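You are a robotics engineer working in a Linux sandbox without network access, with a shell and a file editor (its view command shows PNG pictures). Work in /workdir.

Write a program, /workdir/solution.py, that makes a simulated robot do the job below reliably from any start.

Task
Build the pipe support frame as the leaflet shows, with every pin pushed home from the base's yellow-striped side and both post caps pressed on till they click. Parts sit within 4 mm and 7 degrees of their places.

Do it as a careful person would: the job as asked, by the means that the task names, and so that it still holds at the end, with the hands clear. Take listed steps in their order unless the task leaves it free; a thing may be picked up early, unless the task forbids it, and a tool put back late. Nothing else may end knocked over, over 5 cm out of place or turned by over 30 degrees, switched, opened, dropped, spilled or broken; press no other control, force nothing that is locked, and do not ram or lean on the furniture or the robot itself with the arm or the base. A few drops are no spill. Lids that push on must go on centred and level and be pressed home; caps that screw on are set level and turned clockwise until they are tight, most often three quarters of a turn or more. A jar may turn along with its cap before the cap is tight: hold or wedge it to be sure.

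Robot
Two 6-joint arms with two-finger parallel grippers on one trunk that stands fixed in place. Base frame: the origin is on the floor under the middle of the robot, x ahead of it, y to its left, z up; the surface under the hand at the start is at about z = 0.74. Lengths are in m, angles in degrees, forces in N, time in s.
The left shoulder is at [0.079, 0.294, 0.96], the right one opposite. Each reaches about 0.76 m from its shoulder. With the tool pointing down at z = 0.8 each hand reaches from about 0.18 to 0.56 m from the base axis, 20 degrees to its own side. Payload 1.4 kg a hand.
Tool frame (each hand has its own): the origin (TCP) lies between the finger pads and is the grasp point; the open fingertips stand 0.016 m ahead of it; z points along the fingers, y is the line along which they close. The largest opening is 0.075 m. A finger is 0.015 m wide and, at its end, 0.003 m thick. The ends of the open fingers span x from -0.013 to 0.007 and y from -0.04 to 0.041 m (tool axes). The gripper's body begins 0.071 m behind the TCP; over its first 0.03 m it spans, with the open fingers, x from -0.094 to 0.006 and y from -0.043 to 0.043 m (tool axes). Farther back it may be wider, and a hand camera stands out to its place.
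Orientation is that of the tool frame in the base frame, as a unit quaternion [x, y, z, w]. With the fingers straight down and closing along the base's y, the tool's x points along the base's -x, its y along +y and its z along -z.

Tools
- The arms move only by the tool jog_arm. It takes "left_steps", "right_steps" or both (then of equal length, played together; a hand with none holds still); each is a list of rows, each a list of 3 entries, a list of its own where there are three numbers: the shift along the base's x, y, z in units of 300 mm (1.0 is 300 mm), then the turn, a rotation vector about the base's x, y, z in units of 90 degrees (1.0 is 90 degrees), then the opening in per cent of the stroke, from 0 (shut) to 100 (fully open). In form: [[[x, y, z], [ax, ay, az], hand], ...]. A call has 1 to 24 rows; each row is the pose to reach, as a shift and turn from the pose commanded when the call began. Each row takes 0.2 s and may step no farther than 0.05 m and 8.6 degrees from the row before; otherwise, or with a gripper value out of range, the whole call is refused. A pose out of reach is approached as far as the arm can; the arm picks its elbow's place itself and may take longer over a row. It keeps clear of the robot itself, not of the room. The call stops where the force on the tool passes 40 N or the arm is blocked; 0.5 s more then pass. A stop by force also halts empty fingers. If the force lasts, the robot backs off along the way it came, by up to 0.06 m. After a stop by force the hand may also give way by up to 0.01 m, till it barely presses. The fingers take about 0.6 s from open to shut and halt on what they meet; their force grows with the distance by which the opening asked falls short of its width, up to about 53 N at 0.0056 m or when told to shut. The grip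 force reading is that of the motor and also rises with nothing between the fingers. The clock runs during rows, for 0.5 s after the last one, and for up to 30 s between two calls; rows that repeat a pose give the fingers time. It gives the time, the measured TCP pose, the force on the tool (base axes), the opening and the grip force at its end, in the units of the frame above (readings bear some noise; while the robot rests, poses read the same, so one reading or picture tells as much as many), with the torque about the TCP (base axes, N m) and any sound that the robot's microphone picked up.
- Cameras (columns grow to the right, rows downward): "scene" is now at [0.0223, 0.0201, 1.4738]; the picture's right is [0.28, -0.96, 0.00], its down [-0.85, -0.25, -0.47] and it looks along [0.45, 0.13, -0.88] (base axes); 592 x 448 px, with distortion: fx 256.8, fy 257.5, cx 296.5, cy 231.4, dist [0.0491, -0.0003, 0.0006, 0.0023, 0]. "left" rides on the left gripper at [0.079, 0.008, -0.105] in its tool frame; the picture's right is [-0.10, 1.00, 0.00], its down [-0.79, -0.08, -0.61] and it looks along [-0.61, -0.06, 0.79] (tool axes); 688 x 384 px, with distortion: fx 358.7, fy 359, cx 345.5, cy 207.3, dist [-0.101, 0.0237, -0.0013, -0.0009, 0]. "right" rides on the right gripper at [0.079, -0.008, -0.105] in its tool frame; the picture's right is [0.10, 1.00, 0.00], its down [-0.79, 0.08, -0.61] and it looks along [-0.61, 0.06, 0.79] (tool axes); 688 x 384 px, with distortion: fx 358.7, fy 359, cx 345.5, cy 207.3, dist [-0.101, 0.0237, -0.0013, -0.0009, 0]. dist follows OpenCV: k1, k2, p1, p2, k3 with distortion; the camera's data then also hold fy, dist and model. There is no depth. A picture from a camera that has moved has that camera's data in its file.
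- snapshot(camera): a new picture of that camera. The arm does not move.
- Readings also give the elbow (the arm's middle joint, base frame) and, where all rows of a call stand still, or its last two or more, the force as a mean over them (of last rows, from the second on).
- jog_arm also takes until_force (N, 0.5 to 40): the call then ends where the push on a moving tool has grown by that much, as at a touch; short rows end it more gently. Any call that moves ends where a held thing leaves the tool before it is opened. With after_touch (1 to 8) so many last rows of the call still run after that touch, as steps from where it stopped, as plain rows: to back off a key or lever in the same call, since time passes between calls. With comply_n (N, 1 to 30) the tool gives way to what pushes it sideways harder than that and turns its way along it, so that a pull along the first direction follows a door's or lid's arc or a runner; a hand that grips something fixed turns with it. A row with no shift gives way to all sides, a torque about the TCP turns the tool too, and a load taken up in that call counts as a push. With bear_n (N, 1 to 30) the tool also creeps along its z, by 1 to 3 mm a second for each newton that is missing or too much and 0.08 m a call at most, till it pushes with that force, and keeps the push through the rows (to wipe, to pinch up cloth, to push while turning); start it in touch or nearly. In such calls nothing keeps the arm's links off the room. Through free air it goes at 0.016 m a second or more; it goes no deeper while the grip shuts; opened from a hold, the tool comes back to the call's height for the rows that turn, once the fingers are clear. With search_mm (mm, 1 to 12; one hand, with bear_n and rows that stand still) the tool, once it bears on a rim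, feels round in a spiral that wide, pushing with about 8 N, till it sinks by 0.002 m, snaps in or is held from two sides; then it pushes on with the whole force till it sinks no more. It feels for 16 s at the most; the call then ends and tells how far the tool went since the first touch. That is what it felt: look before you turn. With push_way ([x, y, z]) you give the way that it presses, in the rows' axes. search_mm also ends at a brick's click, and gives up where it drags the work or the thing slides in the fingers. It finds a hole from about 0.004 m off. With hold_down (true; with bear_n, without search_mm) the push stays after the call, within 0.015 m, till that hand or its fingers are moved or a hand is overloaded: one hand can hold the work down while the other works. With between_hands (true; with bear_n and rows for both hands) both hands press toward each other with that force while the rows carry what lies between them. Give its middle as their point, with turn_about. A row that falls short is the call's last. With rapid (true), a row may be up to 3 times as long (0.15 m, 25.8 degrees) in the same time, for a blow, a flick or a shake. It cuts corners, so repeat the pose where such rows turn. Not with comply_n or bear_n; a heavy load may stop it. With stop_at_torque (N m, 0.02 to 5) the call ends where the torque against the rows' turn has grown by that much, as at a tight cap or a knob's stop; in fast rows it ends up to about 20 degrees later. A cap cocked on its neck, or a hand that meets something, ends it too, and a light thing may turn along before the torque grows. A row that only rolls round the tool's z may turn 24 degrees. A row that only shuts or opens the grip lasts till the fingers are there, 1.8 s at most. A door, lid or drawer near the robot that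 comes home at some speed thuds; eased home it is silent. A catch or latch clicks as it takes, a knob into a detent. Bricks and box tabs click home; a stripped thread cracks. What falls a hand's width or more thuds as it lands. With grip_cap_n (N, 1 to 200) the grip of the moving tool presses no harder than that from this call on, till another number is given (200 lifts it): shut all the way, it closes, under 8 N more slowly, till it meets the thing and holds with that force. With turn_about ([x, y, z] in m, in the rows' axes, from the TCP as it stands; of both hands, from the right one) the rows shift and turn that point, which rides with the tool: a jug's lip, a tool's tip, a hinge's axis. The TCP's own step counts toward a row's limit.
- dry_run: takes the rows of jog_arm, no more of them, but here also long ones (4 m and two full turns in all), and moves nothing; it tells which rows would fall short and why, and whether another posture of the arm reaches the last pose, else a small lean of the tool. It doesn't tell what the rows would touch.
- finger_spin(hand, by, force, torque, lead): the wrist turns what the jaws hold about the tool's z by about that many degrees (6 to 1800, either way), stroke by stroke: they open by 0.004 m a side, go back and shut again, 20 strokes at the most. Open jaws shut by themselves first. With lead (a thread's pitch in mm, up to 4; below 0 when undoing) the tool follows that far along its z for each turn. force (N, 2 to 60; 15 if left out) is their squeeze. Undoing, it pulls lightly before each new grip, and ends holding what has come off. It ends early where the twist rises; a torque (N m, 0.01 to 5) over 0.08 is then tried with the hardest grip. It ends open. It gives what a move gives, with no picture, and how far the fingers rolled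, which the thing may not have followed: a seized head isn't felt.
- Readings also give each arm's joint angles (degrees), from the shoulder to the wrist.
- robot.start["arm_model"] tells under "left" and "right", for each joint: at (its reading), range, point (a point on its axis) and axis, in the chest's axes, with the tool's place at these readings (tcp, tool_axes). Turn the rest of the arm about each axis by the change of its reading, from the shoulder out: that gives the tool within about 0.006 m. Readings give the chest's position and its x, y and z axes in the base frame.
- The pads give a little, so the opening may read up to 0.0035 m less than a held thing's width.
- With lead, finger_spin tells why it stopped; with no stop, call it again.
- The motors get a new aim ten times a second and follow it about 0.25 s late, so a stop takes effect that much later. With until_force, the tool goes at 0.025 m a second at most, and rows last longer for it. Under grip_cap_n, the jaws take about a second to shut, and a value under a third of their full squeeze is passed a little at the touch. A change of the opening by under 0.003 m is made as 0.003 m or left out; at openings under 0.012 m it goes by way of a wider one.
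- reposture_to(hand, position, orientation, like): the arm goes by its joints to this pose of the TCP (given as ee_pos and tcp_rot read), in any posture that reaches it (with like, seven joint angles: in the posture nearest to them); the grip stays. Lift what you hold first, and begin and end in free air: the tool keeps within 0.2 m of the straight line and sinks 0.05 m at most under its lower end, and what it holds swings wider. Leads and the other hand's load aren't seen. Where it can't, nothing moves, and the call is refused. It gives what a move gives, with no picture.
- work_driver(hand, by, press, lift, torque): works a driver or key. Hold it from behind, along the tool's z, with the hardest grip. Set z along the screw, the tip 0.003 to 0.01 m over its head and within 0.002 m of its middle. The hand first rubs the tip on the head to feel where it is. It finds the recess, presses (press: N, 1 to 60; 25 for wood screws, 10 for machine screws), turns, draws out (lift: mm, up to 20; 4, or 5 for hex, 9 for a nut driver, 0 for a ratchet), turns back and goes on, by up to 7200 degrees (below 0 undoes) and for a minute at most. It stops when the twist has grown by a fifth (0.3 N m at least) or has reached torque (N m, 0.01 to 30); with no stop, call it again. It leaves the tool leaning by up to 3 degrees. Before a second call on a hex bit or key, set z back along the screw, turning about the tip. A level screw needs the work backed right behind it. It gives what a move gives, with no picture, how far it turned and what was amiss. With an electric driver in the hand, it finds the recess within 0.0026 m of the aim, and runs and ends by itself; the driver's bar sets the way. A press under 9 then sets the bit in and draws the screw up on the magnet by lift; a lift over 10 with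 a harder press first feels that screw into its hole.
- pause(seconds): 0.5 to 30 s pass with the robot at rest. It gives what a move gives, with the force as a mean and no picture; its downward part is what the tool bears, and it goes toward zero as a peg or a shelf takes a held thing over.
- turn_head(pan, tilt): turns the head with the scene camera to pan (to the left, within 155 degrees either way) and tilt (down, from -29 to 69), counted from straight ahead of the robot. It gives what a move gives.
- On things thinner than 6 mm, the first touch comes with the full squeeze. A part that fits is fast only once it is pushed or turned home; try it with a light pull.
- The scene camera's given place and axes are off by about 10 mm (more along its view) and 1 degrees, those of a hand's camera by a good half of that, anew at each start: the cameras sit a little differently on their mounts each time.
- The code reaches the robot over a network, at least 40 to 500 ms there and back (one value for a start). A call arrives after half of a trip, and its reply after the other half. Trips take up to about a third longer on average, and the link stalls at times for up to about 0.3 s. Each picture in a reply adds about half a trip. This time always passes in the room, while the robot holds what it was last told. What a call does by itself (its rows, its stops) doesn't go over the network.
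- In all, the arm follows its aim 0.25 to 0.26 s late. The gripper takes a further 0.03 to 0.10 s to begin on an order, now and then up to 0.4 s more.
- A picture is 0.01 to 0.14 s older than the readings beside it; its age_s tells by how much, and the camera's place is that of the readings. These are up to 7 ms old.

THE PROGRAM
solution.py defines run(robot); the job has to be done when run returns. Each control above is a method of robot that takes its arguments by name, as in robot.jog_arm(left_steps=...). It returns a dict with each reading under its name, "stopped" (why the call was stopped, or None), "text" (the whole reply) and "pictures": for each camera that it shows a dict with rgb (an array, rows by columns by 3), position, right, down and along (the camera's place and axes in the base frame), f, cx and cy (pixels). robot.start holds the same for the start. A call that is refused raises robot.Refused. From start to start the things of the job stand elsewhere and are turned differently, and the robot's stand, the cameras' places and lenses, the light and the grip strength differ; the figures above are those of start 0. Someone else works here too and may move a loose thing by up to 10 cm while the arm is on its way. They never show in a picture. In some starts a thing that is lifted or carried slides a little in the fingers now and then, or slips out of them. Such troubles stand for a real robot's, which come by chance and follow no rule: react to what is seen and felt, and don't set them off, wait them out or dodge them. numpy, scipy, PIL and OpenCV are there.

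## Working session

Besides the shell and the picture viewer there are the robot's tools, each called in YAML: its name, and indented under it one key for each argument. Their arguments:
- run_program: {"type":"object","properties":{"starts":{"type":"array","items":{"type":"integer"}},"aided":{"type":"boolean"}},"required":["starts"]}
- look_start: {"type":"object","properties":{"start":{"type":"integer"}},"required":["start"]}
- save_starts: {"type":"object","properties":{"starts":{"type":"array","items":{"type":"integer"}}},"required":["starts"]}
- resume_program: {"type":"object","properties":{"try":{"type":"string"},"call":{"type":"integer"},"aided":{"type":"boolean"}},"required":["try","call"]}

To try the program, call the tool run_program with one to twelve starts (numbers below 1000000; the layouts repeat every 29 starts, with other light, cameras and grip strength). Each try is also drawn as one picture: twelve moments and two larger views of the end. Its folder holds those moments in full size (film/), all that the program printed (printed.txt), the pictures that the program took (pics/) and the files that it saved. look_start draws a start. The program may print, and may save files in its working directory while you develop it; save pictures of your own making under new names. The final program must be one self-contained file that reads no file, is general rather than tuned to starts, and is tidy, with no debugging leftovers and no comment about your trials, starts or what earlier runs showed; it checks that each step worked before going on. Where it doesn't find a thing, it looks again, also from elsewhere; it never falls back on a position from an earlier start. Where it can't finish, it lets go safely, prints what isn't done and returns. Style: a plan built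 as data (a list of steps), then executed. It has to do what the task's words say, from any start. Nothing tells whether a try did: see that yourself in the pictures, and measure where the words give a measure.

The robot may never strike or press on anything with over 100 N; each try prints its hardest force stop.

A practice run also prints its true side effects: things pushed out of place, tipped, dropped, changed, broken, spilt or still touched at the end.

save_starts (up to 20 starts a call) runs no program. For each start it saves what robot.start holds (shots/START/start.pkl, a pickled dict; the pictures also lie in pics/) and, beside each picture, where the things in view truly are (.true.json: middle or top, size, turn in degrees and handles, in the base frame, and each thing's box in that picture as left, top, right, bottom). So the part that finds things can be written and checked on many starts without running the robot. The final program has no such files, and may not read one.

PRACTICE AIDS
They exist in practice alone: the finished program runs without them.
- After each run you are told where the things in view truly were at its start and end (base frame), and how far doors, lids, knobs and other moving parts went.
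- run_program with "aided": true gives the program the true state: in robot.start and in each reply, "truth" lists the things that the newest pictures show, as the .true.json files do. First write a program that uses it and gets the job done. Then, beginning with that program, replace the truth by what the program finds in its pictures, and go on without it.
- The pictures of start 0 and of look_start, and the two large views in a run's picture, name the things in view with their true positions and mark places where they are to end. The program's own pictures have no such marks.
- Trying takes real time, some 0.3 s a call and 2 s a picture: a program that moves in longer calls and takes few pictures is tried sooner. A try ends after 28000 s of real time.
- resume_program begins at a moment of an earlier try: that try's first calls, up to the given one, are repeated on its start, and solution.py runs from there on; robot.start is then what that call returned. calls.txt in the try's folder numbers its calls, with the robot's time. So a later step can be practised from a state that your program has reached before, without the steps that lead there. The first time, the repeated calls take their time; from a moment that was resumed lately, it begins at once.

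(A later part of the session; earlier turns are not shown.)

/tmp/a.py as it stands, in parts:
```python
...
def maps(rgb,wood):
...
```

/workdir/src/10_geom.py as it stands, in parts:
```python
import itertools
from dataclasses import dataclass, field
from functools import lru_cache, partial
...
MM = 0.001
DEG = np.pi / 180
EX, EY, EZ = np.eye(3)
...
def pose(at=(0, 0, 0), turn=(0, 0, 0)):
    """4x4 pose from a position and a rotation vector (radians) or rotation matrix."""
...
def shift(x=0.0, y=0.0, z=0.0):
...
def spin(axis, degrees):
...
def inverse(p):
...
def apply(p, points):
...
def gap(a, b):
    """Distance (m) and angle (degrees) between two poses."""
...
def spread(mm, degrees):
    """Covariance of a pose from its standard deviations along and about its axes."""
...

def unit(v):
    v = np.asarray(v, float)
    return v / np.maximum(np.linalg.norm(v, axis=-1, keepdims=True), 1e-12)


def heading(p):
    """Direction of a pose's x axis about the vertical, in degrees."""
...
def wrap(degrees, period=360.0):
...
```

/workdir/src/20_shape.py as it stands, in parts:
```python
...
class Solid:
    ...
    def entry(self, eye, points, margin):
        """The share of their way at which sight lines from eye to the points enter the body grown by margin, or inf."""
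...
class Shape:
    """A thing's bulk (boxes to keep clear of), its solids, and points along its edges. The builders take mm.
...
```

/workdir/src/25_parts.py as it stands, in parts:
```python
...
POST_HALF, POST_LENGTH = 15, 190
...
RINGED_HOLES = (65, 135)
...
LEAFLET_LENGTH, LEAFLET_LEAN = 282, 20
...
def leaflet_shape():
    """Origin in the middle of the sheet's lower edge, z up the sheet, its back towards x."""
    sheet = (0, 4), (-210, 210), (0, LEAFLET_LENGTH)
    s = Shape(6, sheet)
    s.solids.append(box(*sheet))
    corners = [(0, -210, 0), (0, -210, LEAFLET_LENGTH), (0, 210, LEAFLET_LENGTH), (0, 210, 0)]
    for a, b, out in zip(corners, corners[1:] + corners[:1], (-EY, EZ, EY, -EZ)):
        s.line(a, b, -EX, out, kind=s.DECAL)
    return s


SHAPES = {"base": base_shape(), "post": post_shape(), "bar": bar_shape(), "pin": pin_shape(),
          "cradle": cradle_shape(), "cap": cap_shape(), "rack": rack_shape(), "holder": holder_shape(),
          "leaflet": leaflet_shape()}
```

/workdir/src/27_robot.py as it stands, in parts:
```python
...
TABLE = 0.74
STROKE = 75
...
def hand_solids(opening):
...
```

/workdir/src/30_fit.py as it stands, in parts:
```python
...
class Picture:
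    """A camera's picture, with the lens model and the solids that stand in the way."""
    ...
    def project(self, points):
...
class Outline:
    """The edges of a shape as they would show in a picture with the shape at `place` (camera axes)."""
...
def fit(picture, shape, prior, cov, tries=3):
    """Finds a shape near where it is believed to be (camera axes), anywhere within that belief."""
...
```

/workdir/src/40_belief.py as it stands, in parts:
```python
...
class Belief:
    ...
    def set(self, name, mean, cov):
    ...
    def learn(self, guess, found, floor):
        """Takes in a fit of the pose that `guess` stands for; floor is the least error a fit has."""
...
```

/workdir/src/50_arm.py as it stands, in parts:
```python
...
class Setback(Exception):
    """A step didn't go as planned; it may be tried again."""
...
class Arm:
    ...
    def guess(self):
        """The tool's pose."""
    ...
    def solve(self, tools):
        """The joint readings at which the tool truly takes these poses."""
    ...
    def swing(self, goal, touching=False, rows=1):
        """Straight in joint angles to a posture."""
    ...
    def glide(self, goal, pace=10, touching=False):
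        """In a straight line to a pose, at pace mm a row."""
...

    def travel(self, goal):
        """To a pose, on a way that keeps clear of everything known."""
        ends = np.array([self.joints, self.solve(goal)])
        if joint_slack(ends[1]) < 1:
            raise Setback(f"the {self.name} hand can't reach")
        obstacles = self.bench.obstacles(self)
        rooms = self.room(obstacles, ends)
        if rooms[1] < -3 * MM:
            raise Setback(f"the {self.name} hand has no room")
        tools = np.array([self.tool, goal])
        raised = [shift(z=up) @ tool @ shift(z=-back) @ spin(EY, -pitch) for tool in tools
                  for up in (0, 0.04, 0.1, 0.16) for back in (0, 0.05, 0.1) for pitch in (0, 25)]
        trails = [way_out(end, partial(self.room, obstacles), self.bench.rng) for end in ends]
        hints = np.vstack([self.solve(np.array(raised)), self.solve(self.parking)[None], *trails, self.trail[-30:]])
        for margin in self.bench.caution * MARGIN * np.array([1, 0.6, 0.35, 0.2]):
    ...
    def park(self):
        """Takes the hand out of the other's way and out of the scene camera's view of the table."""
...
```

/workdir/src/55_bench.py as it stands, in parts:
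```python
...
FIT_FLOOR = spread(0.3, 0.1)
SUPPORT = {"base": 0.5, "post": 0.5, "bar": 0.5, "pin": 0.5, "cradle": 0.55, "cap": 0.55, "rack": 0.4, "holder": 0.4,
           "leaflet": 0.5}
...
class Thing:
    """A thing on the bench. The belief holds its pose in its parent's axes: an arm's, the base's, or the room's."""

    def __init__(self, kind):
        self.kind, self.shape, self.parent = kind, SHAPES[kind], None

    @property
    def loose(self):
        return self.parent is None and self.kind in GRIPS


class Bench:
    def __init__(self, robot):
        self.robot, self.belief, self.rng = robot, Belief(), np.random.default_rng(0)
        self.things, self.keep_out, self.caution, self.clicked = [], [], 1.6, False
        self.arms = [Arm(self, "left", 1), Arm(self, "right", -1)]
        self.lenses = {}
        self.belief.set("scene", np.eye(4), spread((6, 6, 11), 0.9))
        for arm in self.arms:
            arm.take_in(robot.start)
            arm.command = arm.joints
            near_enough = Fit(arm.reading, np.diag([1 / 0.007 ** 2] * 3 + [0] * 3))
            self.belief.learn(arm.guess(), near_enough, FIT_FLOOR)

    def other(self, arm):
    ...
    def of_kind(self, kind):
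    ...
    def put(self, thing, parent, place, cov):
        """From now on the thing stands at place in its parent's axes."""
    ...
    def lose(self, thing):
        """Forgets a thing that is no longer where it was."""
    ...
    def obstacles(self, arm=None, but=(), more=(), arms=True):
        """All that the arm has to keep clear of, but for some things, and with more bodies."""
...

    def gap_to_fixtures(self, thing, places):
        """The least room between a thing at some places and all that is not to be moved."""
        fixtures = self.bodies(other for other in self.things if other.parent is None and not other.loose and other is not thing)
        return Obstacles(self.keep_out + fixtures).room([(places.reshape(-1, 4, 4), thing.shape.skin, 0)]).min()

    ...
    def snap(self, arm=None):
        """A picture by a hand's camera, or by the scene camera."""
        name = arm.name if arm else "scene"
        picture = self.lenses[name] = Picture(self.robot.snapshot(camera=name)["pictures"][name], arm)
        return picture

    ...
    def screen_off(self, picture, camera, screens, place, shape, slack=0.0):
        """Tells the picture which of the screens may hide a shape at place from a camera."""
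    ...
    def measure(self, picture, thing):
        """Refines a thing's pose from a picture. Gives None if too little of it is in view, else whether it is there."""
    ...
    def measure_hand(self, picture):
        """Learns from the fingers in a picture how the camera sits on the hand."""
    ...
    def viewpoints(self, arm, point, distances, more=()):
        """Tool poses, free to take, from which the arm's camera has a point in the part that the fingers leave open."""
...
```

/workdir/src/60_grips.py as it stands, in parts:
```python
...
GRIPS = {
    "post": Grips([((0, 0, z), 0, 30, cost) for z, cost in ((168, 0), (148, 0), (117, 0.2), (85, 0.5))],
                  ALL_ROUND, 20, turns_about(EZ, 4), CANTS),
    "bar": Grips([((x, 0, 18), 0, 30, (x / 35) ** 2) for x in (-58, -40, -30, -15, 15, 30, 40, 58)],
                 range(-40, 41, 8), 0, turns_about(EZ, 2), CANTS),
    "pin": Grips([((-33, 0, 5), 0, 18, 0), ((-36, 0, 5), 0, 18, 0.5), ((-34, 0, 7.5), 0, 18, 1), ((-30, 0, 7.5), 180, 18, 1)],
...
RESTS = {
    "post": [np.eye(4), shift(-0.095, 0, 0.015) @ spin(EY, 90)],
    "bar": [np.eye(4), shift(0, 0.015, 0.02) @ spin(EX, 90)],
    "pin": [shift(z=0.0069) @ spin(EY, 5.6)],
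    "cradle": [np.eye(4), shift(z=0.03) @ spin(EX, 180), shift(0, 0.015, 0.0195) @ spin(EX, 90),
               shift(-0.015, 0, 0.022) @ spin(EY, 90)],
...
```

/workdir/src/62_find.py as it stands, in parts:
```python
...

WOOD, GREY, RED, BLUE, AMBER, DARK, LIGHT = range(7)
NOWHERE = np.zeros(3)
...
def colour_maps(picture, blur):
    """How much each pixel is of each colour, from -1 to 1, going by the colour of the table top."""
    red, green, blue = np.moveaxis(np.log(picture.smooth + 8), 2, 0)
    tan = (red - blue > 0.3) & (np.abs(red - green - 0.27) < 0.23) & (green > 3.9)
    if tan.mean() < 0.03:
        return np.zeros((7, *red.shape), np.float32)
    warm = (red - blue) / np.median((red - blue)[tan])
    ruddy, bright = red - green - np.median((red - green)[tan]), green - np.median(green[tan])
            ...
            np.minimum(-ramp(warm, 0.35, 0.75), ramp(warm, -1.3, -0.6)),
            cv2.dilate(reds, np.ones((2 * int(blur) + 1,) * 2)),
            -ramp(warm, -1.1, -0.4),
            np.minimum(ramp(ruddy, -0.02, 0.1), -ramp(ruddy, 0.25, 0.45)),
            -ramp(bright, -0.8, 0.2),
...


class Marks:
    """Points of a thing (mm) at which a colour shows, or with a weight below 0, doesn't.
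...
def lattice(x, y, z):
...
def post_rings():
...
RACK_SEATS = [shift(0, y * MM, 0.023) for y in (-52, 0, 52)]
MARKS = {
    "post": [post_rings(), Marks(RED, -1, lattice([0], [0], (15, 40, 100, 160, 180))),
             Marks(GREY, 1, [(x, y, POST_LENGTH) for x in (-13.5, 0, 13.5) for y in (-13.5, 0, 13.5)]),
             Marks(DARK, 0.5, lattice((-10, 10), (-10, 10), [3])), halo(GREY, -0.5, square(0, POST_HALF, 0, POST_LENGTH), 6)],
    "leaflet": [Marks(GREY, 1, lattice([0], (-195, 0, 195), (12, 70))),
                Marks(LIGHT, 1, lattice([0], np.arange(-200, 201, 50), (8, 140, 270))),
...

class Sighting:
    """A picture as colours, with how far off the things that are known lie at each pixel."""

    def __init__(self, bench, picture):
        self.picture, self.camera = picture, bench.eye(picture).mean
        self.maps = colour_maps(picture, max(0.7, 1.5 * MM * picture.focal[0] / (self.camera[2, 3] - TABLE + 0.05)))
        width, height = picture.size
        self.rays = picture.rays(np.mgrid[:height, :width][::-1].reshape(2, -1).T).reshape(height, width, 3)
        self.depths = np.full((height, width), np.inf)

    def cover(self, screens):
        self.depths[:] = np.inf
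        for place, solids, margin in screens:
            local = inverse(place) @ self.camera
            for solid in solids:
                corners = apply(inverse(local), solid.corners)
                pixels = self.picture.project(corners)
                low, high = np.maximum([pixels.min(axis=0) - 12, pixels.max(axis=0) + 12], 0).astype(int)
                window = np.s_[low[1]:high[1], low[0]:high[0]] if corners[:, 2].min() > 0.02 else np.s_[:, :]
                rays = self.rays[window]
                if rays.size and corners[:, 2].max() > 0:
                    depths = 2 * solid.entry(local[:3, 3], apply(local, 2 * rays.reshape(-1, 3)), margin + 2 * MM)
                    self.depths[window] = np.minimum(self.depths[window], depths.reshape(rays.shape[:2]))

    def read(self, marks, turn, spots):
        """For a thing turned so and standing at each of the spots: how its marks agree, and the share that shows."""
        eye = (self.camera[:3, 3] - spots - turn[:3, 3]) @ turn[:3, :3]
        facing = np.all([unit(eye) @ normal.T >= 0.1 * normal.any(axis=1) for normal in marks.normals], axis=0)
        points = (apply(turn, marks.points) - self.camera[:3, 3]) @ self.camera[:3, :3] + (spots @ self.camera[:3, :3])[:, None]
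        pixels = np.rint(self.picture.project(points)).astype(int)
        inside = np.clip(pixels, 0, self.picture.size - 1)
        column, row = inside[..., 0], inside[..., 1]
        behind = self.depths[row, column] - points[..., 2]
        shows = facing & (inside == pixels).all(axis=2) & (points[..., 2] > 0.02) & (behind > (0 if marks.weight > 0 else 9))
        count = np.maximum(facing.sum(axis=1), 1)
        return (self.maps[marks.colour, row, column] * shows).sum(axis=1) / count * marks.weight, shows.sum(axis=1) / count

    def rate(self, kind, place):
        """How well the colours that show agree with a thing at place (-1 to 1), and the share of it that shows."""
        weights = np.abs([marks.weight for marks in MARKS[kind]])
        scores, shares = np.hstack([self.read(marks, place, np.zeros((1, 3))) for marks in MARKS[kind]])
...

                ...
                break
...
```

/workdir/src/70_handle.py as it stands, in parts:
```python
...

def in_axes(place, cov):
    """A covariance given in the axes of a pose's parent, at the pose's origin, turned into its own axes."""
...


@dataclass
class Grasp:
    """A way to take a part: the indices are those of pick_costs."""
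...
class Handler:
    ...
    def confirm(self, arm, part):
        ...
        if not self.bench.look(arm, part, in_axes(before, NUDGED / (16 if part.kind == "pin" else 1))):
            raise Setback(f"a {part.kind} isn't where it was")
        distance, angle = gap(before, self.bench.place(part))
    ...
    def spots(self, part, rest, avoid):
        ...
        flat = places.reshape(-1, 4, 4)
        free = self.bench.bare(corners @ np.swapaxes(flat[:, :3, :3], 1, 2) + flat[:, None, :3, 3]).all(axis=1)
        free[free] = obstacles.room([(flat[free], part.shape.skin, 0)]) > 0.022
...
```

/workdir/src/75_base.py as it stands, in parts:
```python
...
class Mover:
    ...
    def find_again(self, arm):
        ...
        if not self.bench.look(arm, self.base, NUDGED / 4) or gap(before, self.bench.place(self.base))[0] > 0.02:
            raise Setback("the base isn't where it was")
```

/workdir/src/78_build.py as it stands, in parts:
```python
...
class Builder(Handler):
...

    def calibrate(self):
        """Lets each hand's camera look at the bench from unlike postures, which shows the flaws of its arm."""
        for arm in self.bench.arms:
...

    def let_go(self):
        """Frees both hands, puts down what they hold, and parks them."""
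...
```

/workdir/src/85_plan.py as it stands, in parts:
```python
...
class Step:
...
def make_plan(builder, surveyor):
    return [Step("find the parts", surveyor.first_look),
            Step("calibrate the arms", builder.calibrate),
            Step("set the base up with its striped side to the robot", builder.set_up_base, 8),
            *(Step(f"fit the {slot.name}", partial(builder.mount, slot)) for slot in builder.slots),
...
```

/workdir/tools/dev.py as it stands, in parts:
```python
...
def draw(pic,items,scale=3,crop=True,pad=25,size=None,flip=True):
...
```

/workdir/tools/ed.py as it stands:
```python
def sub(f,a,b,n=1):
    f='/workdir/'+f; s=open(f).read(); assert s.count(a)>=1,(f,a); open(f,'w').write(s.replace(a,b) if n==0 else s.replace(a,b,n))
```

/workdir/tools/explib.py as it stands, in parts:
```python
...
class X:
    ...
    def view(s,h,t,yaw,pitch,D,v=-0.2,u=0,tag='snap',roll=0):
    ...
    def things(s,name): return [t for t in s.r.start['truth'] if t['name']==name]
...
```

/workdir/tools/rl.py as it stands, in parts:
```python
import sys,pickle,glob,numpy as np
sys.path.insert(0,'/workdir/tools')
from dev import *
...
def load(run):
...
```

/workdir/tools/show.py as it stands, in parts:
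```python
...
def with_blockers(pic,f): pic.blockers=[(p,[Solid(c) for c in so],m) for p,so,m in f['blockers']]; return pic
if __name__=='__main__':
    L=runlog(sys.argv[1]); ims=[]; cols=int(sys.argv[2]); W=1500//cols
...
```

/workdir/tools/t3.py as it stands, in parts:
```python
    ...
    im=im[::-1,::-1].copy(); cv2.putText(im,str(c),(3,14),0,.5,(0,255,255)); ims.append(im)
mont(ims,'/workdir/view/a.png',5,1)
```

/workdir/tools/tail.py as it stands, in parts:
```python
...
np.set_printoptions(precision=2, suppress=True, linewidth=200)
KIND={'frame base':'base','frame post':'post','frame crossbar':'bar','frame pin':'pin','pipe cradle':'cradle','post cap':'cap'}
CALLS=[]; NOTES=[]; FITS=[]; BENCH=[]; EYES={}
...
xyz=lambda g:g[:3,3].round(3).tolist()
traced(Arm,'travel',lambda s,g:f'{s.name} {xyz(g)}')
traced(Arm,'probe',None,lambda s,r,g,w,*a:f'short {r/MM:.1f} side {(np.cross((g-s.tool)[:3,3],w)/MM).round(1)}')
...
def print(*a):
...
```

```bash
cd /workdir; cat > /tmp/e.py <<'EOF'
from ed import sub
import re
f='src/62_find.py'
sub(f,'WOOD, GREY, RED, BLUE, AMBER, DARK, LIGHT = range(7)','WOOD, GREY, RED, NEAR_RED, BLUE, AMBER, DARK, LIGHT = range(8)')
sub(f,'np.zeros((7, *red.shape)','np.zeros((8, *red.shape)')
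sub(f,'''            cv2.dilate(reds, np.ones((2 * int(blur) + 1,) * 2)),
''','''            cv2.dilate(reds, np.ones((2 * int(blur) + 1,) * 2)),
            cv2.dilate(reds, np.ones((2 * int(7 * blur) + 1,) * 2)),
''')
sub(f,'''    "post": [post_rings(), Marks(RED, -1, lattice([0], [0], (15, 40, 100, 160, 180))),
''','''    "post": [Marks(NEAR_RED, 0.5, lattice([0], [0], RINGED_HOLES)), post_rings(),
             Marks(RED, -1, lattice([0], [0], (15, 30, 100, 170, 180))),
''')
s=open('/workdir/'+f).read()
s=s[:s.index('class Sighting')]+'''class Sighting:
    """A picture as colours, with what is known to stand at each pixel and how far off."""

    def __init__(self, bench, picture):
        self.bench, self.picture = bench, picture
        width, height = picture.size
        self.rays = picture.rays(np.mgrid[:height, :width][::-1].reshape(2, -1).T).reshape(height, width, 3)
        self.camera = self.depths = self.owners = None
        self.redraw()
        self.maps = colour_maps(picture, max(0.7, 1.5 * MM * picture.focal[0] / (self.camera[2, 3] - TABLE + 0.05)))

    def redraw(self):
        bench, arm = self.bench, self.picture.arm
        self.camera = bench.eye(self.picture).mean
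        self.depths, self.owners = np.full(self.rays.shape[:2], np.inf), np.zeros(self.rays.shape[:2], int)
        screens = bench.screens(arm) + ([(arm.tool, hand_solids(round(arm.width)), MM)] if arm else [])
        for owner, (place, solids, margin) in enumerate(screens):
            local = inverse(place) @ self.camera
            for solid in solids:
                corners = apply(inverse(local), solid.corners)
                pixels = self.picture.project(corners)
                low, high = np.maximum([pixels.min(axis=0) - 12, pixels.max(axis=0) + 12], 0).astype(int)
                window = np.s_[low[1]:high[1], low[0]:high[0]] if corners[:, 2].min() > 0.02 else np.s_[:, :]
                rays = self.rays[window]
                if rays.size and corners[:, 2].max() > 0:
                    depths = 2 * solid.entry(local[:3, 3], apply(local, 2 * rays.reshape(-1, 3)), margin + 2 * MM)
                    depths = depths.reshape(rays.shape[:2])
                    self.owners[window][depths < self.depths[window]] = owner
                    self.depths[window] = np.minimum(self.depths[window], depths)

    def read(self, thing, marks, turn, spots):
        """For a thing turned so and standing at each of the spots: how some marks agree, and the share that shows."""
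        eye = (self.camera[:3, 3] - spots - turn[:3, 3]) @ turn[:3, :3]
        facing = np.all([unit(eye) @ normal.T >= 0.1 * normal.any(axis=1) for normal in marks.normals], axis=0)
        points = (apply(turn, marks.points) - self.camera[:3, 3]) @ self.camera[:3, :3] + (spots @ self.camera[:3, :3])[:, None]
        pixels = np.rint(self.picture.project(points)).astype(int)
        inside = np.clip(pixels, 0, self.picture.size - 1)
        at = inside[..., 1], inside[..., 0]
        free = self.depths[at] > (points[..., 2] if marks.weight > 0 else 9)
        if thing in self.bench.things:
            free |= self.owners[at] == self.bench.things.index(thing)
        shows = facing & free & (inside == pixels).all(axis=2) & (points[..., 2] > 0.02)
        count = np.maximum(facing.sum(axis=1), 1)
        return (self.maps[marks.colour][at] * shows).sum(axis=1) / count * marks.weight, shows.sum(axis=1) / count

    def rate(self, thing, place):
        """How well the colours that show agree with a thing at place (-1 to 1), and the share of it that shows."""
        weights = np.abs([marks.weight for marks in MARKS[thing.kind]])
        scores, shares = np.hstack([self.read(thing, marks, place, np.zeros((1, 3))) for marks in MARKS[thing.kind]])
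        return scores.sum() / max(shares @ weights, 1e-6), min(shares[0], shares @ weights / weights.sum())

    def likely_places(self, thing, turns, spots, count):
        """The best few unlike places for a thing, among some turns at some spots."""
        found, (key, *others) = [], MARKS[thing.kind]
        seen = self.picture.project(apply(inverse(self.camera), spots))
        spots = spots[((seen > -30) & (seen < self.picture.size + 30)).all(axis=1)]
        for turn in turns:
            scores = self.read(thing, key, turn, spots)[0]
            live = np.flatnonzero(scores > 0.2 * key.weight)
            scores = scores[live] + sum(self.read(thing, marks, turn, spots[live])[0] for marks in others)
            found += [(scores[i], turn, spots[live[i]]) for i in np.argsort(-scores)[:40]]
        places, total = [], sum(abs(marks.weight) for marks in MARKS[thing.kind])
        for score, turn, spot in sorted(found, key=lambda entry: -entry[0])[:600]:
            place = pose(spot) @ turn
            if len(places) == count or score < 0.15 * total:
                break
            if all(distance > 0.012 or angle > 20 for distance, angle in (gap(place, other) for other in places)):
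                places.append(place)
        return places
'''
open('/workdir/'+f,'w').write(s)
sub('src/25_parts.py','    s = Shape(6, sheet)','    s = Shape(6, sheet, ((4, 120), (-200, 200), (40, 200)))')
sub('src/55_bench.py','''the base's, or the room's."""

    def __init__(self, kind):
        self.kind, self.shape, self.parent = kind, SHAPES[kind], None
''','''the base's, or the room's.

    Its credit is 1 once it has been seen from close by, and falls below 0 when it is missed.
    """

    def __init__(self, kind):
        self.kind, self.shape, self.parent, self.credit = kind, SHAPES[kind], None, 0
''')
sub('src/70_handle.py','''            raise Setback(f"a {part.kind} isn't where it was")''','''            part.credit = -1
            raise Setback(f"a {part.kind} isn't where it was")''')
sub('src/75_base.py','''            raise Setback("the base isn't where it was")''','''            self.base.credit = 0
            raise Setback("the base isn't where it was")''')
s=open('/workdir/src/78_build.py').read()
a,b=s.index('    def calibrate(self):'),s.index('    def let_go(self):')
open('/workdir/src/78_build.py','w').write(s[:a]+s[b:])
sub('src/85_plan.py','''            Step("calibrate the arms", builder.calibrate),
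''','''            Step("calibrate the arms", surveyor.calibrate),
            Step("look at each part from close by", surveyor.look_closer),
''')
# in_axes is needed earlier now
s=open('/workdir/src/70_handle.py').read()
a,b=s.index('def in_axes'),s.index('@dataclass\nclass Grasp')
fn=s[a:b]; open('/workdir/src/70_handle.py','w').write(s[:a]+s[b:])
sub('src/10_geom.py','def unit(v):',fn+'def unit(v):')
EOF
tools/py /tmp/e.py
cat > src/65_survey.py <<'EOF'


# ---------------------------------------------------------------- knowing where everything is

COUNTS = {"rack": 2, "post": 2, "leaflet": 1, "base": 1, "bar": 2, "holder": 2, "cradle": 2, "cap": 2, "pin": 6}
LANDMARKS = "base", "rack", "bar"
HEAD_VIEWS = (0, 58), (12, 62), (-12, 55)
GRID = 4 * MM
CLOSE = 0.48
JOB_MARGIN = 0.23
LOW_THINGS = np.eye(4), np.array([((0, 1), (-1, 1), (TABLE, TABLE + 0.04))])


@dataclass
class Lie:
    """Some ways in which a kind of thing may lie: rests, yaws, how coarsely to look, and how far it may tip (degrees)."""
    rests: list
    yaws: range
    stride: int = 1
    tip: float = 0.05

    def turns(self):
        return [spin(EZ, yaw) @ rest for rest in self.rests for yaw in self.yaws]

    def doubt(self, mm):
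        return spread((mm, mm, 0.3 + self.tip), (self.tip, self.tip, self.yaws.step))


def leaning_post(degrees):
    height = POST_LENGTH / 2 * abs(np.sin(degrees * DEG)) + POST_HALF * np.cos(degrees * DEG)
    return shift(z=height * MM) @ spin(EY, 90 - degrees) @ shift(z=-POST_LENGTH / 2 * MM)


LIES = {
    "rack": [Lie([np.eye(4)], range(-3, 4, 3))],
    "post": [Lie(RESTS["post"][:1], range(0, 90, 13)),
             Lie([leaning_post(degrees) for degrees in (0, -15, 15, -30, 30, 45)], range(0, 360, 8), 1, 8)],
    "leaflet": [Lie([spin(EY, LEAFLET_LEAN)], range(-24, 25, 3), 2, 0.5)],
    "base": [Lie([np.eye(4)], range(0, 360, 5), 2)],
    "bar": [Lie([rest], range(0, 180, 4), 1) for rest in RESTS["bar"]],
    "holder": [Lie([np.eye(4)], range(-3, 4, 3))],
    "cradle": [Lie(RESTS["cradle"], range(0, 180, 15))],
    "cap": [Lie(RESTS["cap"][:2], range(0, 90, 15)), Lie(RESTS["cap"][2:], range(0, 360, 15), 1, 5)],
    "pin": [Lie(RESTS["pin"], range(0, 360, 10), 1, 4)],
}
IN_RACK = Lie([np.eye(4)], range(0, 1, 3), 1, 1)


class Surveyor:
    def __init__(self, bench):
        self.bench, self.belief = bench, bench.belief
        self.head_views, self.vacated = itertools.cycle(HEAD_VIEWS), []
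        self.grid = np.stack(np.meshgrid(np.arange(0.12, 0.85, GRID), np.arange(-0.8, 0.8, GRID), TABLE, indexing="ij"), -1)[:, :, 0]

    def map_table(self, sighting):
        """Takes the table top to be the hull of its wood, and the job to end a little beyond its racks."""
        wood = sighting.read(None, Marks(WOOD, 1, [NOWHERE]), np.eye(4), self.grid.reshape(-1, 3))[0] > 0.5
        wood = cv2.morphologyEx(wood.reshape(self.grid.shape[:2]).astype(np.uint8), cv2.MORPH_OPEN, np.ones((5, 5)))
        count, labels = cv2.connectedComponents(wood)
        if count < 2:
            raise Setback("the table isn't to be seen")
        self.bench.table_edges = ConvexHull(self.grid[labels == 1 + np.bincount(labels.flat)[1:].argmax(), :2]).equations

    def fence_off(self):
        """Keeps the hands off the other job, which lies beyond the left rack."""
        end = max(self.bench.place(rack)[1, 3] for rack in self.bench.of_kind("rack")) + JOB_MARGIN
        self.bench.table_edges = np.vstack([self.bench.table_edges, (0, 1, 0.04 - end)])
        self.bench.keep_out = [(np.eye(4), np.array([((0, 1), (end, 1), (TABLE, TABLE + 0.06)),
                                                     ((0.35, 1), (end + 0.15, 1), (TABLE, TABLE + 0.3))]))]

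    def candidates(self, sighting, thing):
        """For each way in which the thing may lie, the likeliest first: that way, and the places that its colours suit."""
        if thing.kind == "pin":
            seats = [self.bench.place(rack) @ seat for rack in self.bench.of_kind("rack") for seat in RACK_SEATS]
            yield IN_RACK, [seat for seat in seats if np.prod(sighting.rate(thing, seat)) > 0.1]
        others = self.bench.obstacles(but=[thing, *self.bench.of_kind("rack")]), thing.shape.skin
        for lie in LIES[thing.kind]:
            spots = self.grid[::lie.stride, ::lie.stride].reshape(-1, 3)
            yield lie, sighting.likely_places(thing, lie.turns(), spots[self.bench.table_room(spots) > -0.03], 6)

    def search(self, sighting, thing):
        """Puts a thing where a picture shows it best; gives whether it does show it."""
        bench, picture = self.bench, sighting.picture
        screens = bench.screens(picture.arm, [thing])
        for lie, places in self.candidates(sighting, thing):
            options = []
            for place in places:
                sight = place[:3, 3] - sighting.camera[:3, 3]
                cov = lie.doubt(3 * lie.stride) + spread(0, (0.7, 0.7, 0)) + block_diag(np.outer(sight, sight) / 80 ** 2, np.zeros((3, 3)))
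                bench.screen_off(picture, sighting.camera, screens, place, thing.shape, 20)
                found = fit(picture, thing.shape, inverse(sighting.camera) @ place, in_axes(place, cov))
                score, share = sighting.rate(thing, sighting.camera @ found.place)
                close = bool(picture.arm) and np.linalg.norm(sight) < CLOSE
                self.note(thing, lie, place, found, score, share)
                if share > 0.4 and score > 0.35 and found.support > SUPPORT[thing.kind] * (1 if close else 0.6):
                    options.append((found.worth + 0.5 * score + 0.3 * share, place, found, close and share > 0.6))
            if options:
                _, place, found, sure = max(options, key=lambda option: option[0])
                bench.put(thing, None, place, in_axes(place, lie.doubt(30)))
                self.belief.learn(bench.eye(picture).inverse() @ bench.guess(thing), found, FIT_FLOOR if sure else spread(2, 1.5))
                thing.credit = int(sure or thing.kind == "leaflet")
                sighting.redraw()
                return True
        return False

    def note(self, *a):
        pass

    def review(self, sighting, thing):
        """Checks a thing against a picture. One that isn't sure is found afresh from close by, or given up."""
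        place = self.bench.place(thing)
        score, share = sighting.rate(thing, place)
        if share > 0.6 and score < 0.1:
            thing.credit = min(thing.credit, 0) - 1
        close = sighting.picture.arm and np.linalg.norm((sighting.camera - place)[:3, 3]) < CLOSE
        if share > 0.6 and thing.credit < 1 and (close or thing.kind == "leaflet") and not self.search(sighting, thing):
            thing.credit -= 1
            if thing.credit < -2:
                self.vacated.append(place[:3, 3])
                self.bench.lose(thing)
                sighting.redraw()

    def scan(self, sighting, kinds=tuple(COUNTS)):
        """Checks the things of some kinds against a picture, and looks in it for those that are missing."""
        for kind in kinds:
            for thing in self.bench.of_kind(kind):
                if thing.parent is None and (kind not in ("rack", "holder") or thing.credit < 1):
                    self.review(sighting, thing)
            while sum(thing.credit >= 0 for thing in self.bench.of_kind(kind)) < COUNTS[kind]:
                if not self.search(sighting, Thing(kind)):
                    break
            if sum(thing.credit > 0 for thing in self.bench.of_kind(kind)) >= COUNTS[kind]:
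                for thing in self.bench.of_kind(kind):
                    if thing.credit < 1:
                        self.bench.lose(thing)
                        sighting.redraw()

    def overview(self):
        pan, tilt = next(self.head_views)
        self.bench.robot.turn_head(pan=pan, tilt=tilt)
        return Sighting(self.bench, self.bench.snap())

    def first_look(self):
        """Takes both hands up and aside, and finds what the scene camera can."""
        for arm in self.bench.arms:
            if not arm.parked:
                arm.glide(shift(z=max(0, 0.99 - arm.tool[2, 3])) @ arm.tool)
                arm.swing(arm.solve(arm.parking))
        sighting = self.overview()
        self.map_table(sighting)
        self.scan(sighting, ["rack"])
        if self.bench.of_kind("rack"):
            self.fence_off()
        self.scan(sighting)
        for kind in ("rack", "base", "leaflet"):
            if len(self.bench.of_kind(kind)) < COUNTS[kind]:
                raise Setback(f"a {kind} isn't to be seen")

    def calibrate(self):
        """Lets each hand's camera look at the bench from unlike postures, which shows the flaws of its arm."""
        bench = self.bench
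        base = bench.of_kind("base")[0]
        for arm in bench.arms:
            bench.other(arm).park()
            rack = max(bench.of_kind("rack"), key=lambda thing: arm.side * bench.place(thing)[1, 3])
            visited, seen = [], 0
            for target in (base, base, rack, base, rack, base):
                tools = bench.viewpoints(arm, bench.place(target)[:3, 3], (0.3, 0.38), [LOW_THINGS])
                joints = arm.solve(tools)
                if visited:
                    novelty = np.linalg.norm(joints[:, None] - visited, axis=2).min(axis=1)
                else:
                    novelty = -np.linalg.norm(joints - arm.joints, axis=1)
                if len(tools):
                    arm.travel(tools[novelty.argmax()], [LOW_THINGS])
                visited.append(arm.joints)
                picture = bench.snap(arm)
                if len(visited) < 3:
                    bench.measure_hand(picture)
                if bench.measure(picture, target):
                    seen += 1
                    for thing in bench.things:
                        if thing is not target and thing.kind in LANDMARKS:
                            bench.measure(picture, thing)
            if seen < 3:
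                raise Setback(f"the {arm.name} hand's camera doesn't find the base")
        bench.caution = 1

    def peer_at(self, shape, place):
        """Scans a hand's picture from where as much as can be of a shape at place would show."""
        bench, point = self.bench, apply(place, shape.skin.mean(axis=0))
        there = [thing for thing in bench.things if thing.shape is shape and gap(bench.place(thing), place)[0] < MM]
        views = []
        for arm in bench.arms:
            picture, screens = bench.lenses[arm.name], bench.screens(arm, there)
            tools = bench.viewpoints(arm, point, (0.27, 0.33), [LOW_THINGS]) if arm.side * point[1] > -0.1 else []
            for tool in tools:
                camera = tool @ self.belief.means[arm, "camera"]
                bench.screen_off(picture, camera, screens, place, shape)
                share = Outline(picture, shape, inverse(camera) @ place).share
                views.append((share - 0.3 * gap(tool, arm.tool)[0] + 0.15 * bench.rng.random(), arm, tool))
        if views:
            _, arm, tool = max(views, key=lambda view: view[0])
            bench.other(arm).park()
            arm.opening = STROKE
            arm.travel(tool, [LOW_THINGS])
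            picture = bench.snap(arm)
            for thing in bench.things:
                if thing.credit > 0 and thing.kind != "leaflet":
                    bench.measure(picture, thing)
            self.scan(Sighting(bench, picture), [kind for kind in COUNTS if kind != "leaflet"])

    def look_closer(self):
        """Looks at each thing that isn't sure from close by, and then all over the table while a part is missing."""
        bench = self.bench
        sweep = self.grid[33::45, ::55].reshape(-1, 3)
        sweep = sorted(sweep[bench.table_room(sweep) > -0.03], key=lambda point: point[1])
        tries = Counter()
        for _ in range(40):
            unsure = [thing for thing in bench.things if thing.credit < 1 and tries[thing] < 4]
            if unsure:
                hand = min(bench.arms, key=lambda arm: arm.parked).tool
                thing = min(unsure, key=lambda thing: gap(bench.place(thing), hand)[0])
                tries[thing] += 1
                self.peer_at(thing.shape, bench.place(thing))
            elif sweep and any(len(bench.of_kind(kind)) < COUNTS[kind] for kind in GRIPS):
                self.peer_at(SHAPES["cap"], pose((self.vacated or sweep).pop()))
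            else:
                break
        self.vacated = []

    def look_round(self):
        self.scan(self.overview())
        self.look_closer()
EOF
cat > /tmp/e.py <<'EOF'
from ed import sub
sub('src/10_geom.py','from dataclasses','from collections import Counter\nfrom dataclasses')
sub('src/50_arm.py','def travel(self, goal):','def travel(self, goal, more=()):')
sub('src/50_arm.py','''keeps clear of everything known."""''','''keeps clear of everything known, and of more boxes."""''')
sub('src/50_arm.py','''        obstacles = self.bench.obstacles(self)
        rooms =''','''        obstacles = self.bench.obstacles(self, more=more)
        rooms =''')
sub('src/55_bench.py','''        self.lenses = {}
''','''        self.lenses, self.table_edges = {}, None
''')
sub('src/55_bench.py','''    def gap_to_fixtures''','''    def table_room(self, points):
        """How far inside the job's part of the table top some points lie."""
        return -(points[..., :2] @ self.table_edges[:, :2].T + self.table_edges[:, 2]).max(axis=-1)

    def gap_to_fixtures''')
sub('src/70_handle.py','''free = self.bench.bare(corners @ np.swapaxes(flat[:, :3, :3], 1, 2) + flat[:, None, :3, 3]).all(axis=1)''','''free = self.bench.table_room(corners @ np.swapaxes(flat[:, :3, :3], 1, 2) + flat[:, None, :3, 3]).min(axis=1) > 0.012''')
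sub('src/65_survey.py','''        others = self.bench.obstacles(but=[thing, *self.bench.of_kind("rack")]), thing.shape.skin
''','')
sub('tools/tail.py',"lambda s,g:f'{s.name} {xyz(g)}'","lambda s,g,*a:f'{s.name} {xyz(g)}'")
EOF
tools/py /tmp/e.py
cat > tools/sv.py <<'EOF'
# offline test of the scene survey on logged runs: sv.py RUN [verbose kinds]
from rl import *
import time
KIND={'frame base':'base','frame post':'post','frame crossbar':'bar','frame pin':'pin','pipe cradle':'cradle','post cap':'cap'}
MID={'pin':0,'base':.0285,'post':.095,'bar':.015,'cradle':.015,'cap':.0115}
class Fake:
    def __init__(s,r): s.start=r; s.r=r
    def turn_head(s,**k): pass
    def snapshot(s,camera): return s.r
def report(bench,T):
    out=[]; T=[t for t in T if t['name'] in KIND]; used=set()
    for th in bench.things:
        if th.kind in MID:
            P=bench.place(th); c=apply(P,EZ*MID[th.kind]); C=[(np.linalg.norm(t['centre']-c),i) for i,t in enumerate(T) if KIND[t['name']]==th.kind]
            d,i=min(C,default=(9,0))
            if d>.03: out.append(f'FALSE {th.kind} {c.round(2).tolist()}'); continue
            used.add(i); per={'base':360,'post':90,'bar':180,'cradle':180,'cap':90,'pin':360}[th.kind]
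            dy=wrap(heading(P)-90*(th.kind=='pin')-T[i]['yaw'],per); tilt=np.degrees(np.arccos(P[2,0 if th.kind=='pin' else 2].clip(-1,1)))
            if d>.02 or abs(dy)>6 or abs(tilt-T[i]['tilt'])>6: out.append(f'{th.kind} d{d/MM:.0f} y{dy:.0f} t{tilt:.0f}/{T[i]["tilt"]}')
    out+=[f'MISS {KIND[t["name"]]} {np.round(t["centre"],2).tolist()}' for i,t in enumerate(T) if i not in used]
    out+=[f'{k}:{len(bench.of_kind(k))}' for k in('rack','holder','leaflet') if len(bench.of_kind(k))!=COUNTS[k]]
    R=[bench.place(t)[:2,3] for t in bench.of_kind('rack')]
    for h in bench.of_kind('holder'):
        p=bench.place(h)[:2,3]
        if min(np.linalg.norm(np.abs(p-r)-[.13,.066]) for r in R)>.012: out.append(f'FALSE holder {p.round(2).tolist()}')
    return out
def scene(run,verbose=(),k=-1):
    L=load(run); S=[r for n,kw,r in L['calls'][:30] if n=='snapshot' and kw['camera']=='scene']; r=S[k]
    bench=Bench(Fake(r)); sv=Surveyor(bench)
    for a in bench.arms: a.parking=a.tool
    sv.note=lambda th,lie,place,f,score,share: th.kind in verbose and print('  ',th.kind,place[:3,3].round(3).tolist(),round(heading(place)),round(np.degrees(np.arccos(place[2,2]))),f'n{f.points} sup {f.support:.2f} sur {f.surprise:.1f} col {score:.2f} share {share:.2f}')
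    t0=time.time()
    try: sv.first_look()
    except Setback as e: print(e)
    print(run,f'{time.time()-t0:.0f}s',report(bench,r['truth']))
    p=bench.lenses['scene']; p.blockers=[]; eye=bench.eye(p).mean
    return bench,draw(p,[(t.shape,inverse(eye)@bench.place(t)) for t in bench.things],scale=3,flip=False,pad=8)
if __name__=='__main__':
    for run in sys.argv[1].split(','):
        bench,im=scene(run,sys.argv[2:])
    cv2.imwrite('/workdir/view/a.png',im)
EOF
tools/py tools/sv.py 011_start29,012_start42,013_start30,013_start33,014_start29,014_start31,014_start36,014_start38,014_start40,014_start43,014_start39
```

```text
Traceback (most recent call last):
  File "/workdir/tools/sv.py", line 40, in <module>
    bench,im=scene(run,sys.argv[2:])
             ~~~~~^^^^^^^^^^^^^^^^^^
  File "/workdir/tools/sv.py", line 29, in scene
    bench=Bench(Fake(r)); sv=Surveyor(bench)
  File "/workdir/src/55_bench.py", line 37, in __init__
    arm.take_in(robot.start)
    ~~~~~~~~~~~^^^^^^^^^^^^^
  File "/workdir/src/50_arm.py", line 38, in take_in
    self.reading = pose(reply[self.name + "_ee_pos"], Rotation.from_quat(reply[self.name + "_tcp_rot"]).as_matrix())
                        ~~~~~^^^^^^^^^^^^^^^^^^^^^^^
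KeyError: 'left_ee_pos'
```

```bash
cd /workdir; sed -i "s/bench=Bench(Fake(r)); sv/F=Fake(r); i=[c[2] is r for c in L['calls']].index(True); F.start=[c[2] for c in L['calls'][:i] if 'left_ee_pos' in c[2]][-1]; bench=Bench(F); sv/" tools/sv.py; tools/py tools/sv.py 011_start29,012_start42,013_start30,013_start33,014_start29,014_start31,014_start36,014_start38,014_start40,014_start43,014_start39
```

```text
011_start29 25s ['FALSE bar [0.35, 0.12, 0.75]', 'cradle d8 y88 t180/0', 'cradle d19 y1 t180/0', 'MISS post [0.61, 0.32, 0.84]', 'MISS pin [0.34, 0.43, 0.76]', 'MISS post [0.28, 0.05, 0.84]', 'MISS bar [0.19, -0.17, 0.76]']
012_start42 21s ['post d26 y-9 t0/0', 'base d23 y-0 t0/0', 'bar d20 y-0 t0/0', 'bar d24 y0 t0/0', 'cradle d30 y-2 t0/0', 'cradle d27 y3 t0/0', 'cap d25 y2 t0/0', 'cap d26 y-3 t0/0', 'pin d24 y-0 t90/90', 'pin d24 y-0 t90/90', 'pin d23 y-0 t90/90', 'pin d27 y-0 t90/90', 'pin d26 y-0 t90/90', 'pin d27 y-1 t90/90', 'MISS post [0.55, 0.2, 0.84]']
013_start30 22s ['bar d27 y-0 t0/0', 'cradle d22 y2 t0/0', 'cradle d23 y-2 t0/0', 'cap d20 y5 t0/0', 'pin d22 y2 t90/90', 'pin d23 y1 t90/90', 'pin d25 y1 t90/90', 'MISS post [0.43, 0.08, 0.84]']
013_start33 24s ['cradle d9 y-3 t180/0', 'MISS post [0.43, 0.2, 0.84]', 'FALSE holder [0.52, -0.2]', 'FALSE holder [0.5, -0.2]']
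014_start29 23s ['FALSE bar [0.35, 0.1, 0.76]', 'cradle d10 y88 t180/0', 'cradle d24 y2 t180/0', 'MISS post [0.61, 0.32, 0.84]', 'MISS post [0.28, 0.05, 0.84]', 'MISS bar [0.19, -0.17, 0.76]']
014_start31 23s ['post d9 y18 t0/0', 'FALSE post [0.31, 0.26, 0.82]', 'cradle d16 y-90 t180/0', 'MISS post [0.26, 0.18, 0.84]', 'MISS pin [0.39, 0.28, 0.76]']
014_start36 23s ['post d23 y37 t0/0', 'FALSE post [0.4, -0.25, 0.82]', 'FALSE bar [0.49, -0.03, 0.75]', 'cradle d23 y-88 t180/0', 'cradle d4 y-88 t180/0', 'MISS post [0.52, 0.47, 0.84]', 'MISS bar [0.29, 0.29, 0.76]', 'MISS pin [0.44, -0.27, 0.76]']
014_start38 20s ['post d4 y-11 t0/0', 'cradle d12 y55 t90/0']
014_start40 22s ['cradle d26 y85 t180/0', 'FALSE pin [0.41, -0.34, 0.75]', 'FALSE pin [0.41, -0.29, 0.75]', 'FALSE pin [0.41, -0.24, 0.75]', 'MISS pin [0.39, -0.22, 0.76]', 'MISS pin [0.39, -0.27, 0.76]', 'MISS pin [0.39, -0.32, 0.76]', 'FALSE holder [0.53, -0.21]']
014_start43 17s ['post d28 y2 t0/0', 'FALSE post [0.7, 0.27, 0.83]', 'base d25 y1 t0/0', 'bar d27 y0 t0/0', 'bar d25 y-0 t0/0', 'cradle d27 y-1 t0/0', 'cradle d28 y-1 t0/0', 'cap d28 y-2 t0/0', 'FALSE cap [0.6, 0.23, 0.75]', 'pin d30 y-0 t89/90', 'pin d27 y-0 t89/90', 'pin d30 y0 t90/90', 'FALSE pin [0.51, 0.3, 0.76]', 'pin d27 y0 t89/90', 'pin d27 y0 t89/90', 'MISS post [0.67, 0.25, 0.84]', 'MISS pin [0.49, 0.28, 0.76]', 'MISS cap [0.57, 0.21, 0.75]']
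014_start39 25s ['cradle d23 y-0 t0/0', 'cradle d26 y3 t180/0', 'FALSE cap [0.64, -0.49, 0.75]', 'FALSE pin [0.41, -0.4, 0.75]', 'FALSE pin [0.41, -0.45, 0.75]', 'FALSE pin [0.41, -0.34, 0.75]', 'MISS post [0.63, 0.18, 0.8]', 'MISS pin [0.39, -0.32, 0.76]', 'MISS pin [0.39, -0.37, 0.76]', 'MISS pin [0.39, -0.42, 0.76]', 'MISS cap [0.62, -0.46, 0.75]', 'FALSE holder [0.53, -0.32]']
```

```bash
cd /workdir; cat > /tmp/e.py <<'EOF'
from ed import sub
sub('tools/sv.py',"""used=set()
""","""used=set()
    D=[min((t['centre']-apply(bench.place(th),EZ*MID[th.kind]) for t in T if KIND[t['name']]==th.kind),key=np.linalg.norm,default=np.zeros(3)) for th in bench.things if th.kind in MID]; off=np.median(D,axis=0)
""")
sub('tools/sv.py',"c=apply(P,EZ*MID[th.kind]); C=","c=apply(P,EZ*MID[th.kind])+off; C=")
sub('tools/sv.py',"d>.02 or","d>.012 or")
EOF
tools/py /tmp/e.py; tools/py tools/sv.py 014_start29 post bar cradle
```

```text
   post [0.6, 0.324, 0.74] 26 0 n274 sup 0.56 sur 7.5 col 0.16 share 1.00
   post [0.6, 0.316, 0.74] 78 0 n449 sup 0.62 sur 3.1 col 0.23 share 1.00
   post [0.6, 0.312, 0.74] 52 0 n449 sup 0.62 sur 11.1 col 0.25 share 1.00
   post [0.6, 0.32, 0.74] 0 0 n449 sup 0.62 sur 2.7 col 0.23 share 1.00
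   post [0.596, 0.336, 0.74] 39 0 n274 sup 0.54 sur 28.7 col 0.14 share 1.00
   post [0.309, 0.429, 0.751] -128 45 n41 sup 0.27 sur 1.3 col 0.24 share 0.79
   post [0.236, 0.286, 0.848] -116 120 n290 sup 0.44 sur 11.6 col -0.58 share 0.98
   post [0.309, 0.381, 0.751] -128 45 n267 sup 0.30 sur 14.8 col 0.07 share 0.90
   post [0.284, -0.098, 0.804] 100 105 n290 sup 0.46 sur 1.7 col -0.14 share 0.86
   post [0.28, 0.238, 0.804] -100 105 n211 sup 0.55 sur 2.5 col 0.25 share 0.70
   post [0.28, 0.29, 0.804] -100 105 n247 sup 0.49 sur 4.0 col 0.20 share 0.50
   bar [0.216, 0.38, 0.74] 88 0 n420 sup 0.74 sur 9.5 col 0.90 share 0.97
   bar [0.224, 0.392, 0.74] 88 0 n420 sup 0.74 sur 22.6 col 0.90 share 0.97
   bar [0.356, 0.084, 0.74] 96 0 n425 sup 0.34 sur 6.9 col 0.77 share 0.82
   bar [0.356, 0.104, 0.74] 96 0 n117 sup 0.37 sur 5.1 col 0.89 share 0.41
   bar [0.356, 0.116, 0.74] 96 0 n365 sup 0.39 sur 4.2 col 0.92 share 0.68
   bar [0.42, 0.112, 0.74] 96 0 n273 sup 0.32 sur 4.9 col 0.88 share 0.56
   bar [0.352, 0.084, 0.74] 96 0 n425 sup 0.34 sur 7.7 col 0.76 share 0.82
   bar [0.352, 0.104, 0.74] 96 0 n64 sup 0.43 sur 1.6 col 0.85 share 0.69
   bar [0.352, 0.116, 0.74] 92 0 n370 sup 0.40 sur 4.8 col 0.89 share 0.69
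   bar [0.416, 0.096, 0.74] 96 0 n319 sup 0.22 sur 34.7 col 0.99 share 0.82
   bar [0.416, 0.112, 0.74] 96 0 n423 sup 0.33 sur 48.2 col 0.92 share 0.82
   bar [0.356, 0.072, 0.74] 96 0 n417 sup 0.35 sur 9.2 col 0.84 share 0.82
   cradle [0.481, 0.0, 0.762] 0 90 n120 sup 0.82 sur 2.4 col 1.00 share 0.92
   cradle [0.518, -0.004, 0.762] 165 90 n164 sup 0.65 sur 1.3 col 1.00 share 1.00
   cradle [0.504, 0.0, 0.74] 0 0 n174 sup 0.77 sur 1.4 col 0.99 share 1.00
   cradle [0.508, 0.0, 0.77] 0 180 n130 sup 0.85 sur 1.8 col 0.99 share 1.00
   cradle [0.487, -0.007, 0.76] 120 90 n127 sup 0.78 sur 17.9 col 0.99 share 1.00
   cradle [0.504, 0.0, 0.74] 165 0 n174 sup 0.77 sur 1.4 col 0.99 share 1.00
   cradle [0.497, -0.313, 0.762] 60 90 n150 sup 0.48 sur 17.6 col 0.65 share 1.00
   cradle [0.508, -0.314, 0.762] 105 90 n144 sup 0.67 sur 25.5 col 0.84 share 1.00
   cradle [0.508, -0.3, 0.74] 135 0 n174 sup 0.81 sur 2.4 col 0.87 share 1.00
   cradle [0.486, -0.304, 0.762] 15 90 n166 sup 0.43 sur 8.6 col 0.73 share 1.00
   cradle [0.508, -0.3, 0.77] 135 180 n130 sup 0.89 sur 4.3 col 0.88 share 1.00
   cradle [0.504, -0.281, 0.76] 0 90 n160 sup 0.66 sur 20.5 col 0.61 share 1.00
014_start29 24s ['FALSE bar [0.35, 0.11, 0.76]', 'cradle d6 y88 t180/0', 'cradle d17 y2 t180/0', 'MISS post [0.61, 0.32, 0.84]', 'MISS post [0.28, 0.05, 0.84]', 'MISS bar [0.19, -0.17, 0.76]']
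```

View /workdir/view/a.png

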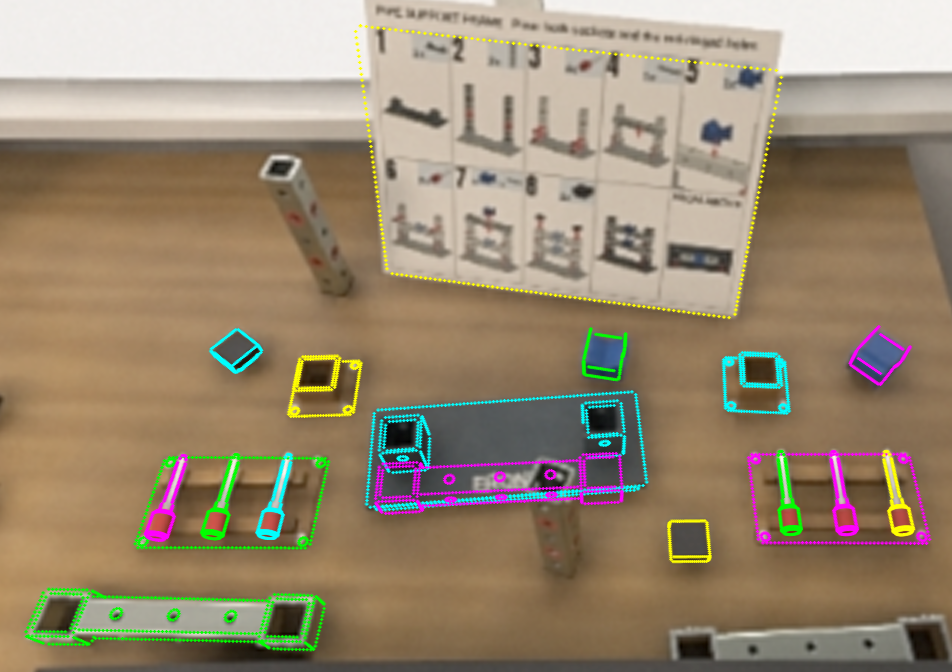

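```bash
cd /workdir; cat > /tmp/v2.py <<'EOF'
from rl import *
rows=[]
for run,c in (('014_start29',(0.28,0.05)),('014_start31',(.26,.18)),('014_start36',(.52,.47)),('013_start30',(.43,.08)),('014_start43',(.67,.25)),('014_start39',(.63,.18))):
    L=load(run); r=[r for n,k,r in L['calls'] if n=='snapshot' and k['camera']=='scene'][3]; p=Picture(r['pictures']['scene'])
    u,v=p.project(apply(inverse(p.given),[(*c,.83)]))[0].astype(int); w=np.s_[v-40:v+40,u-32:u+32]
    red,green,blue=np.moveaxis(np.log(p.smooth+8),2,0); tan=(red-blue>0.3)&(np.abs(red-green-0.27)<0.23)&(green>3.9)
    ruddy=red-green-np.median((red-green)[tan]); warm=(red-blue)/np.median((red-blue)[tan])
    pink=(red-green)-np.median((red-green)[tan])*warm
    g=lambda a,lo,hi:cv2.cvtColor((np.clip((a-lo)/(hi-lo),0,1)*255).astype(np.uint8),cv2.COLOR_GRAY2BGR)[w]
    rows.append(np.vstack([p.rgb[w][:,:,::-1],g(ruddy,-.1,.3),g(pink,-.05,.2)]))
cv2.imwrite('view/a.png',cv2.resize(np.hstack(rows),None,fx=3,fy=3,interpolation=cv2.INTER_CUBIC))
EOF
tools/py /tmp/v2.py
```

```text
(no output)
```

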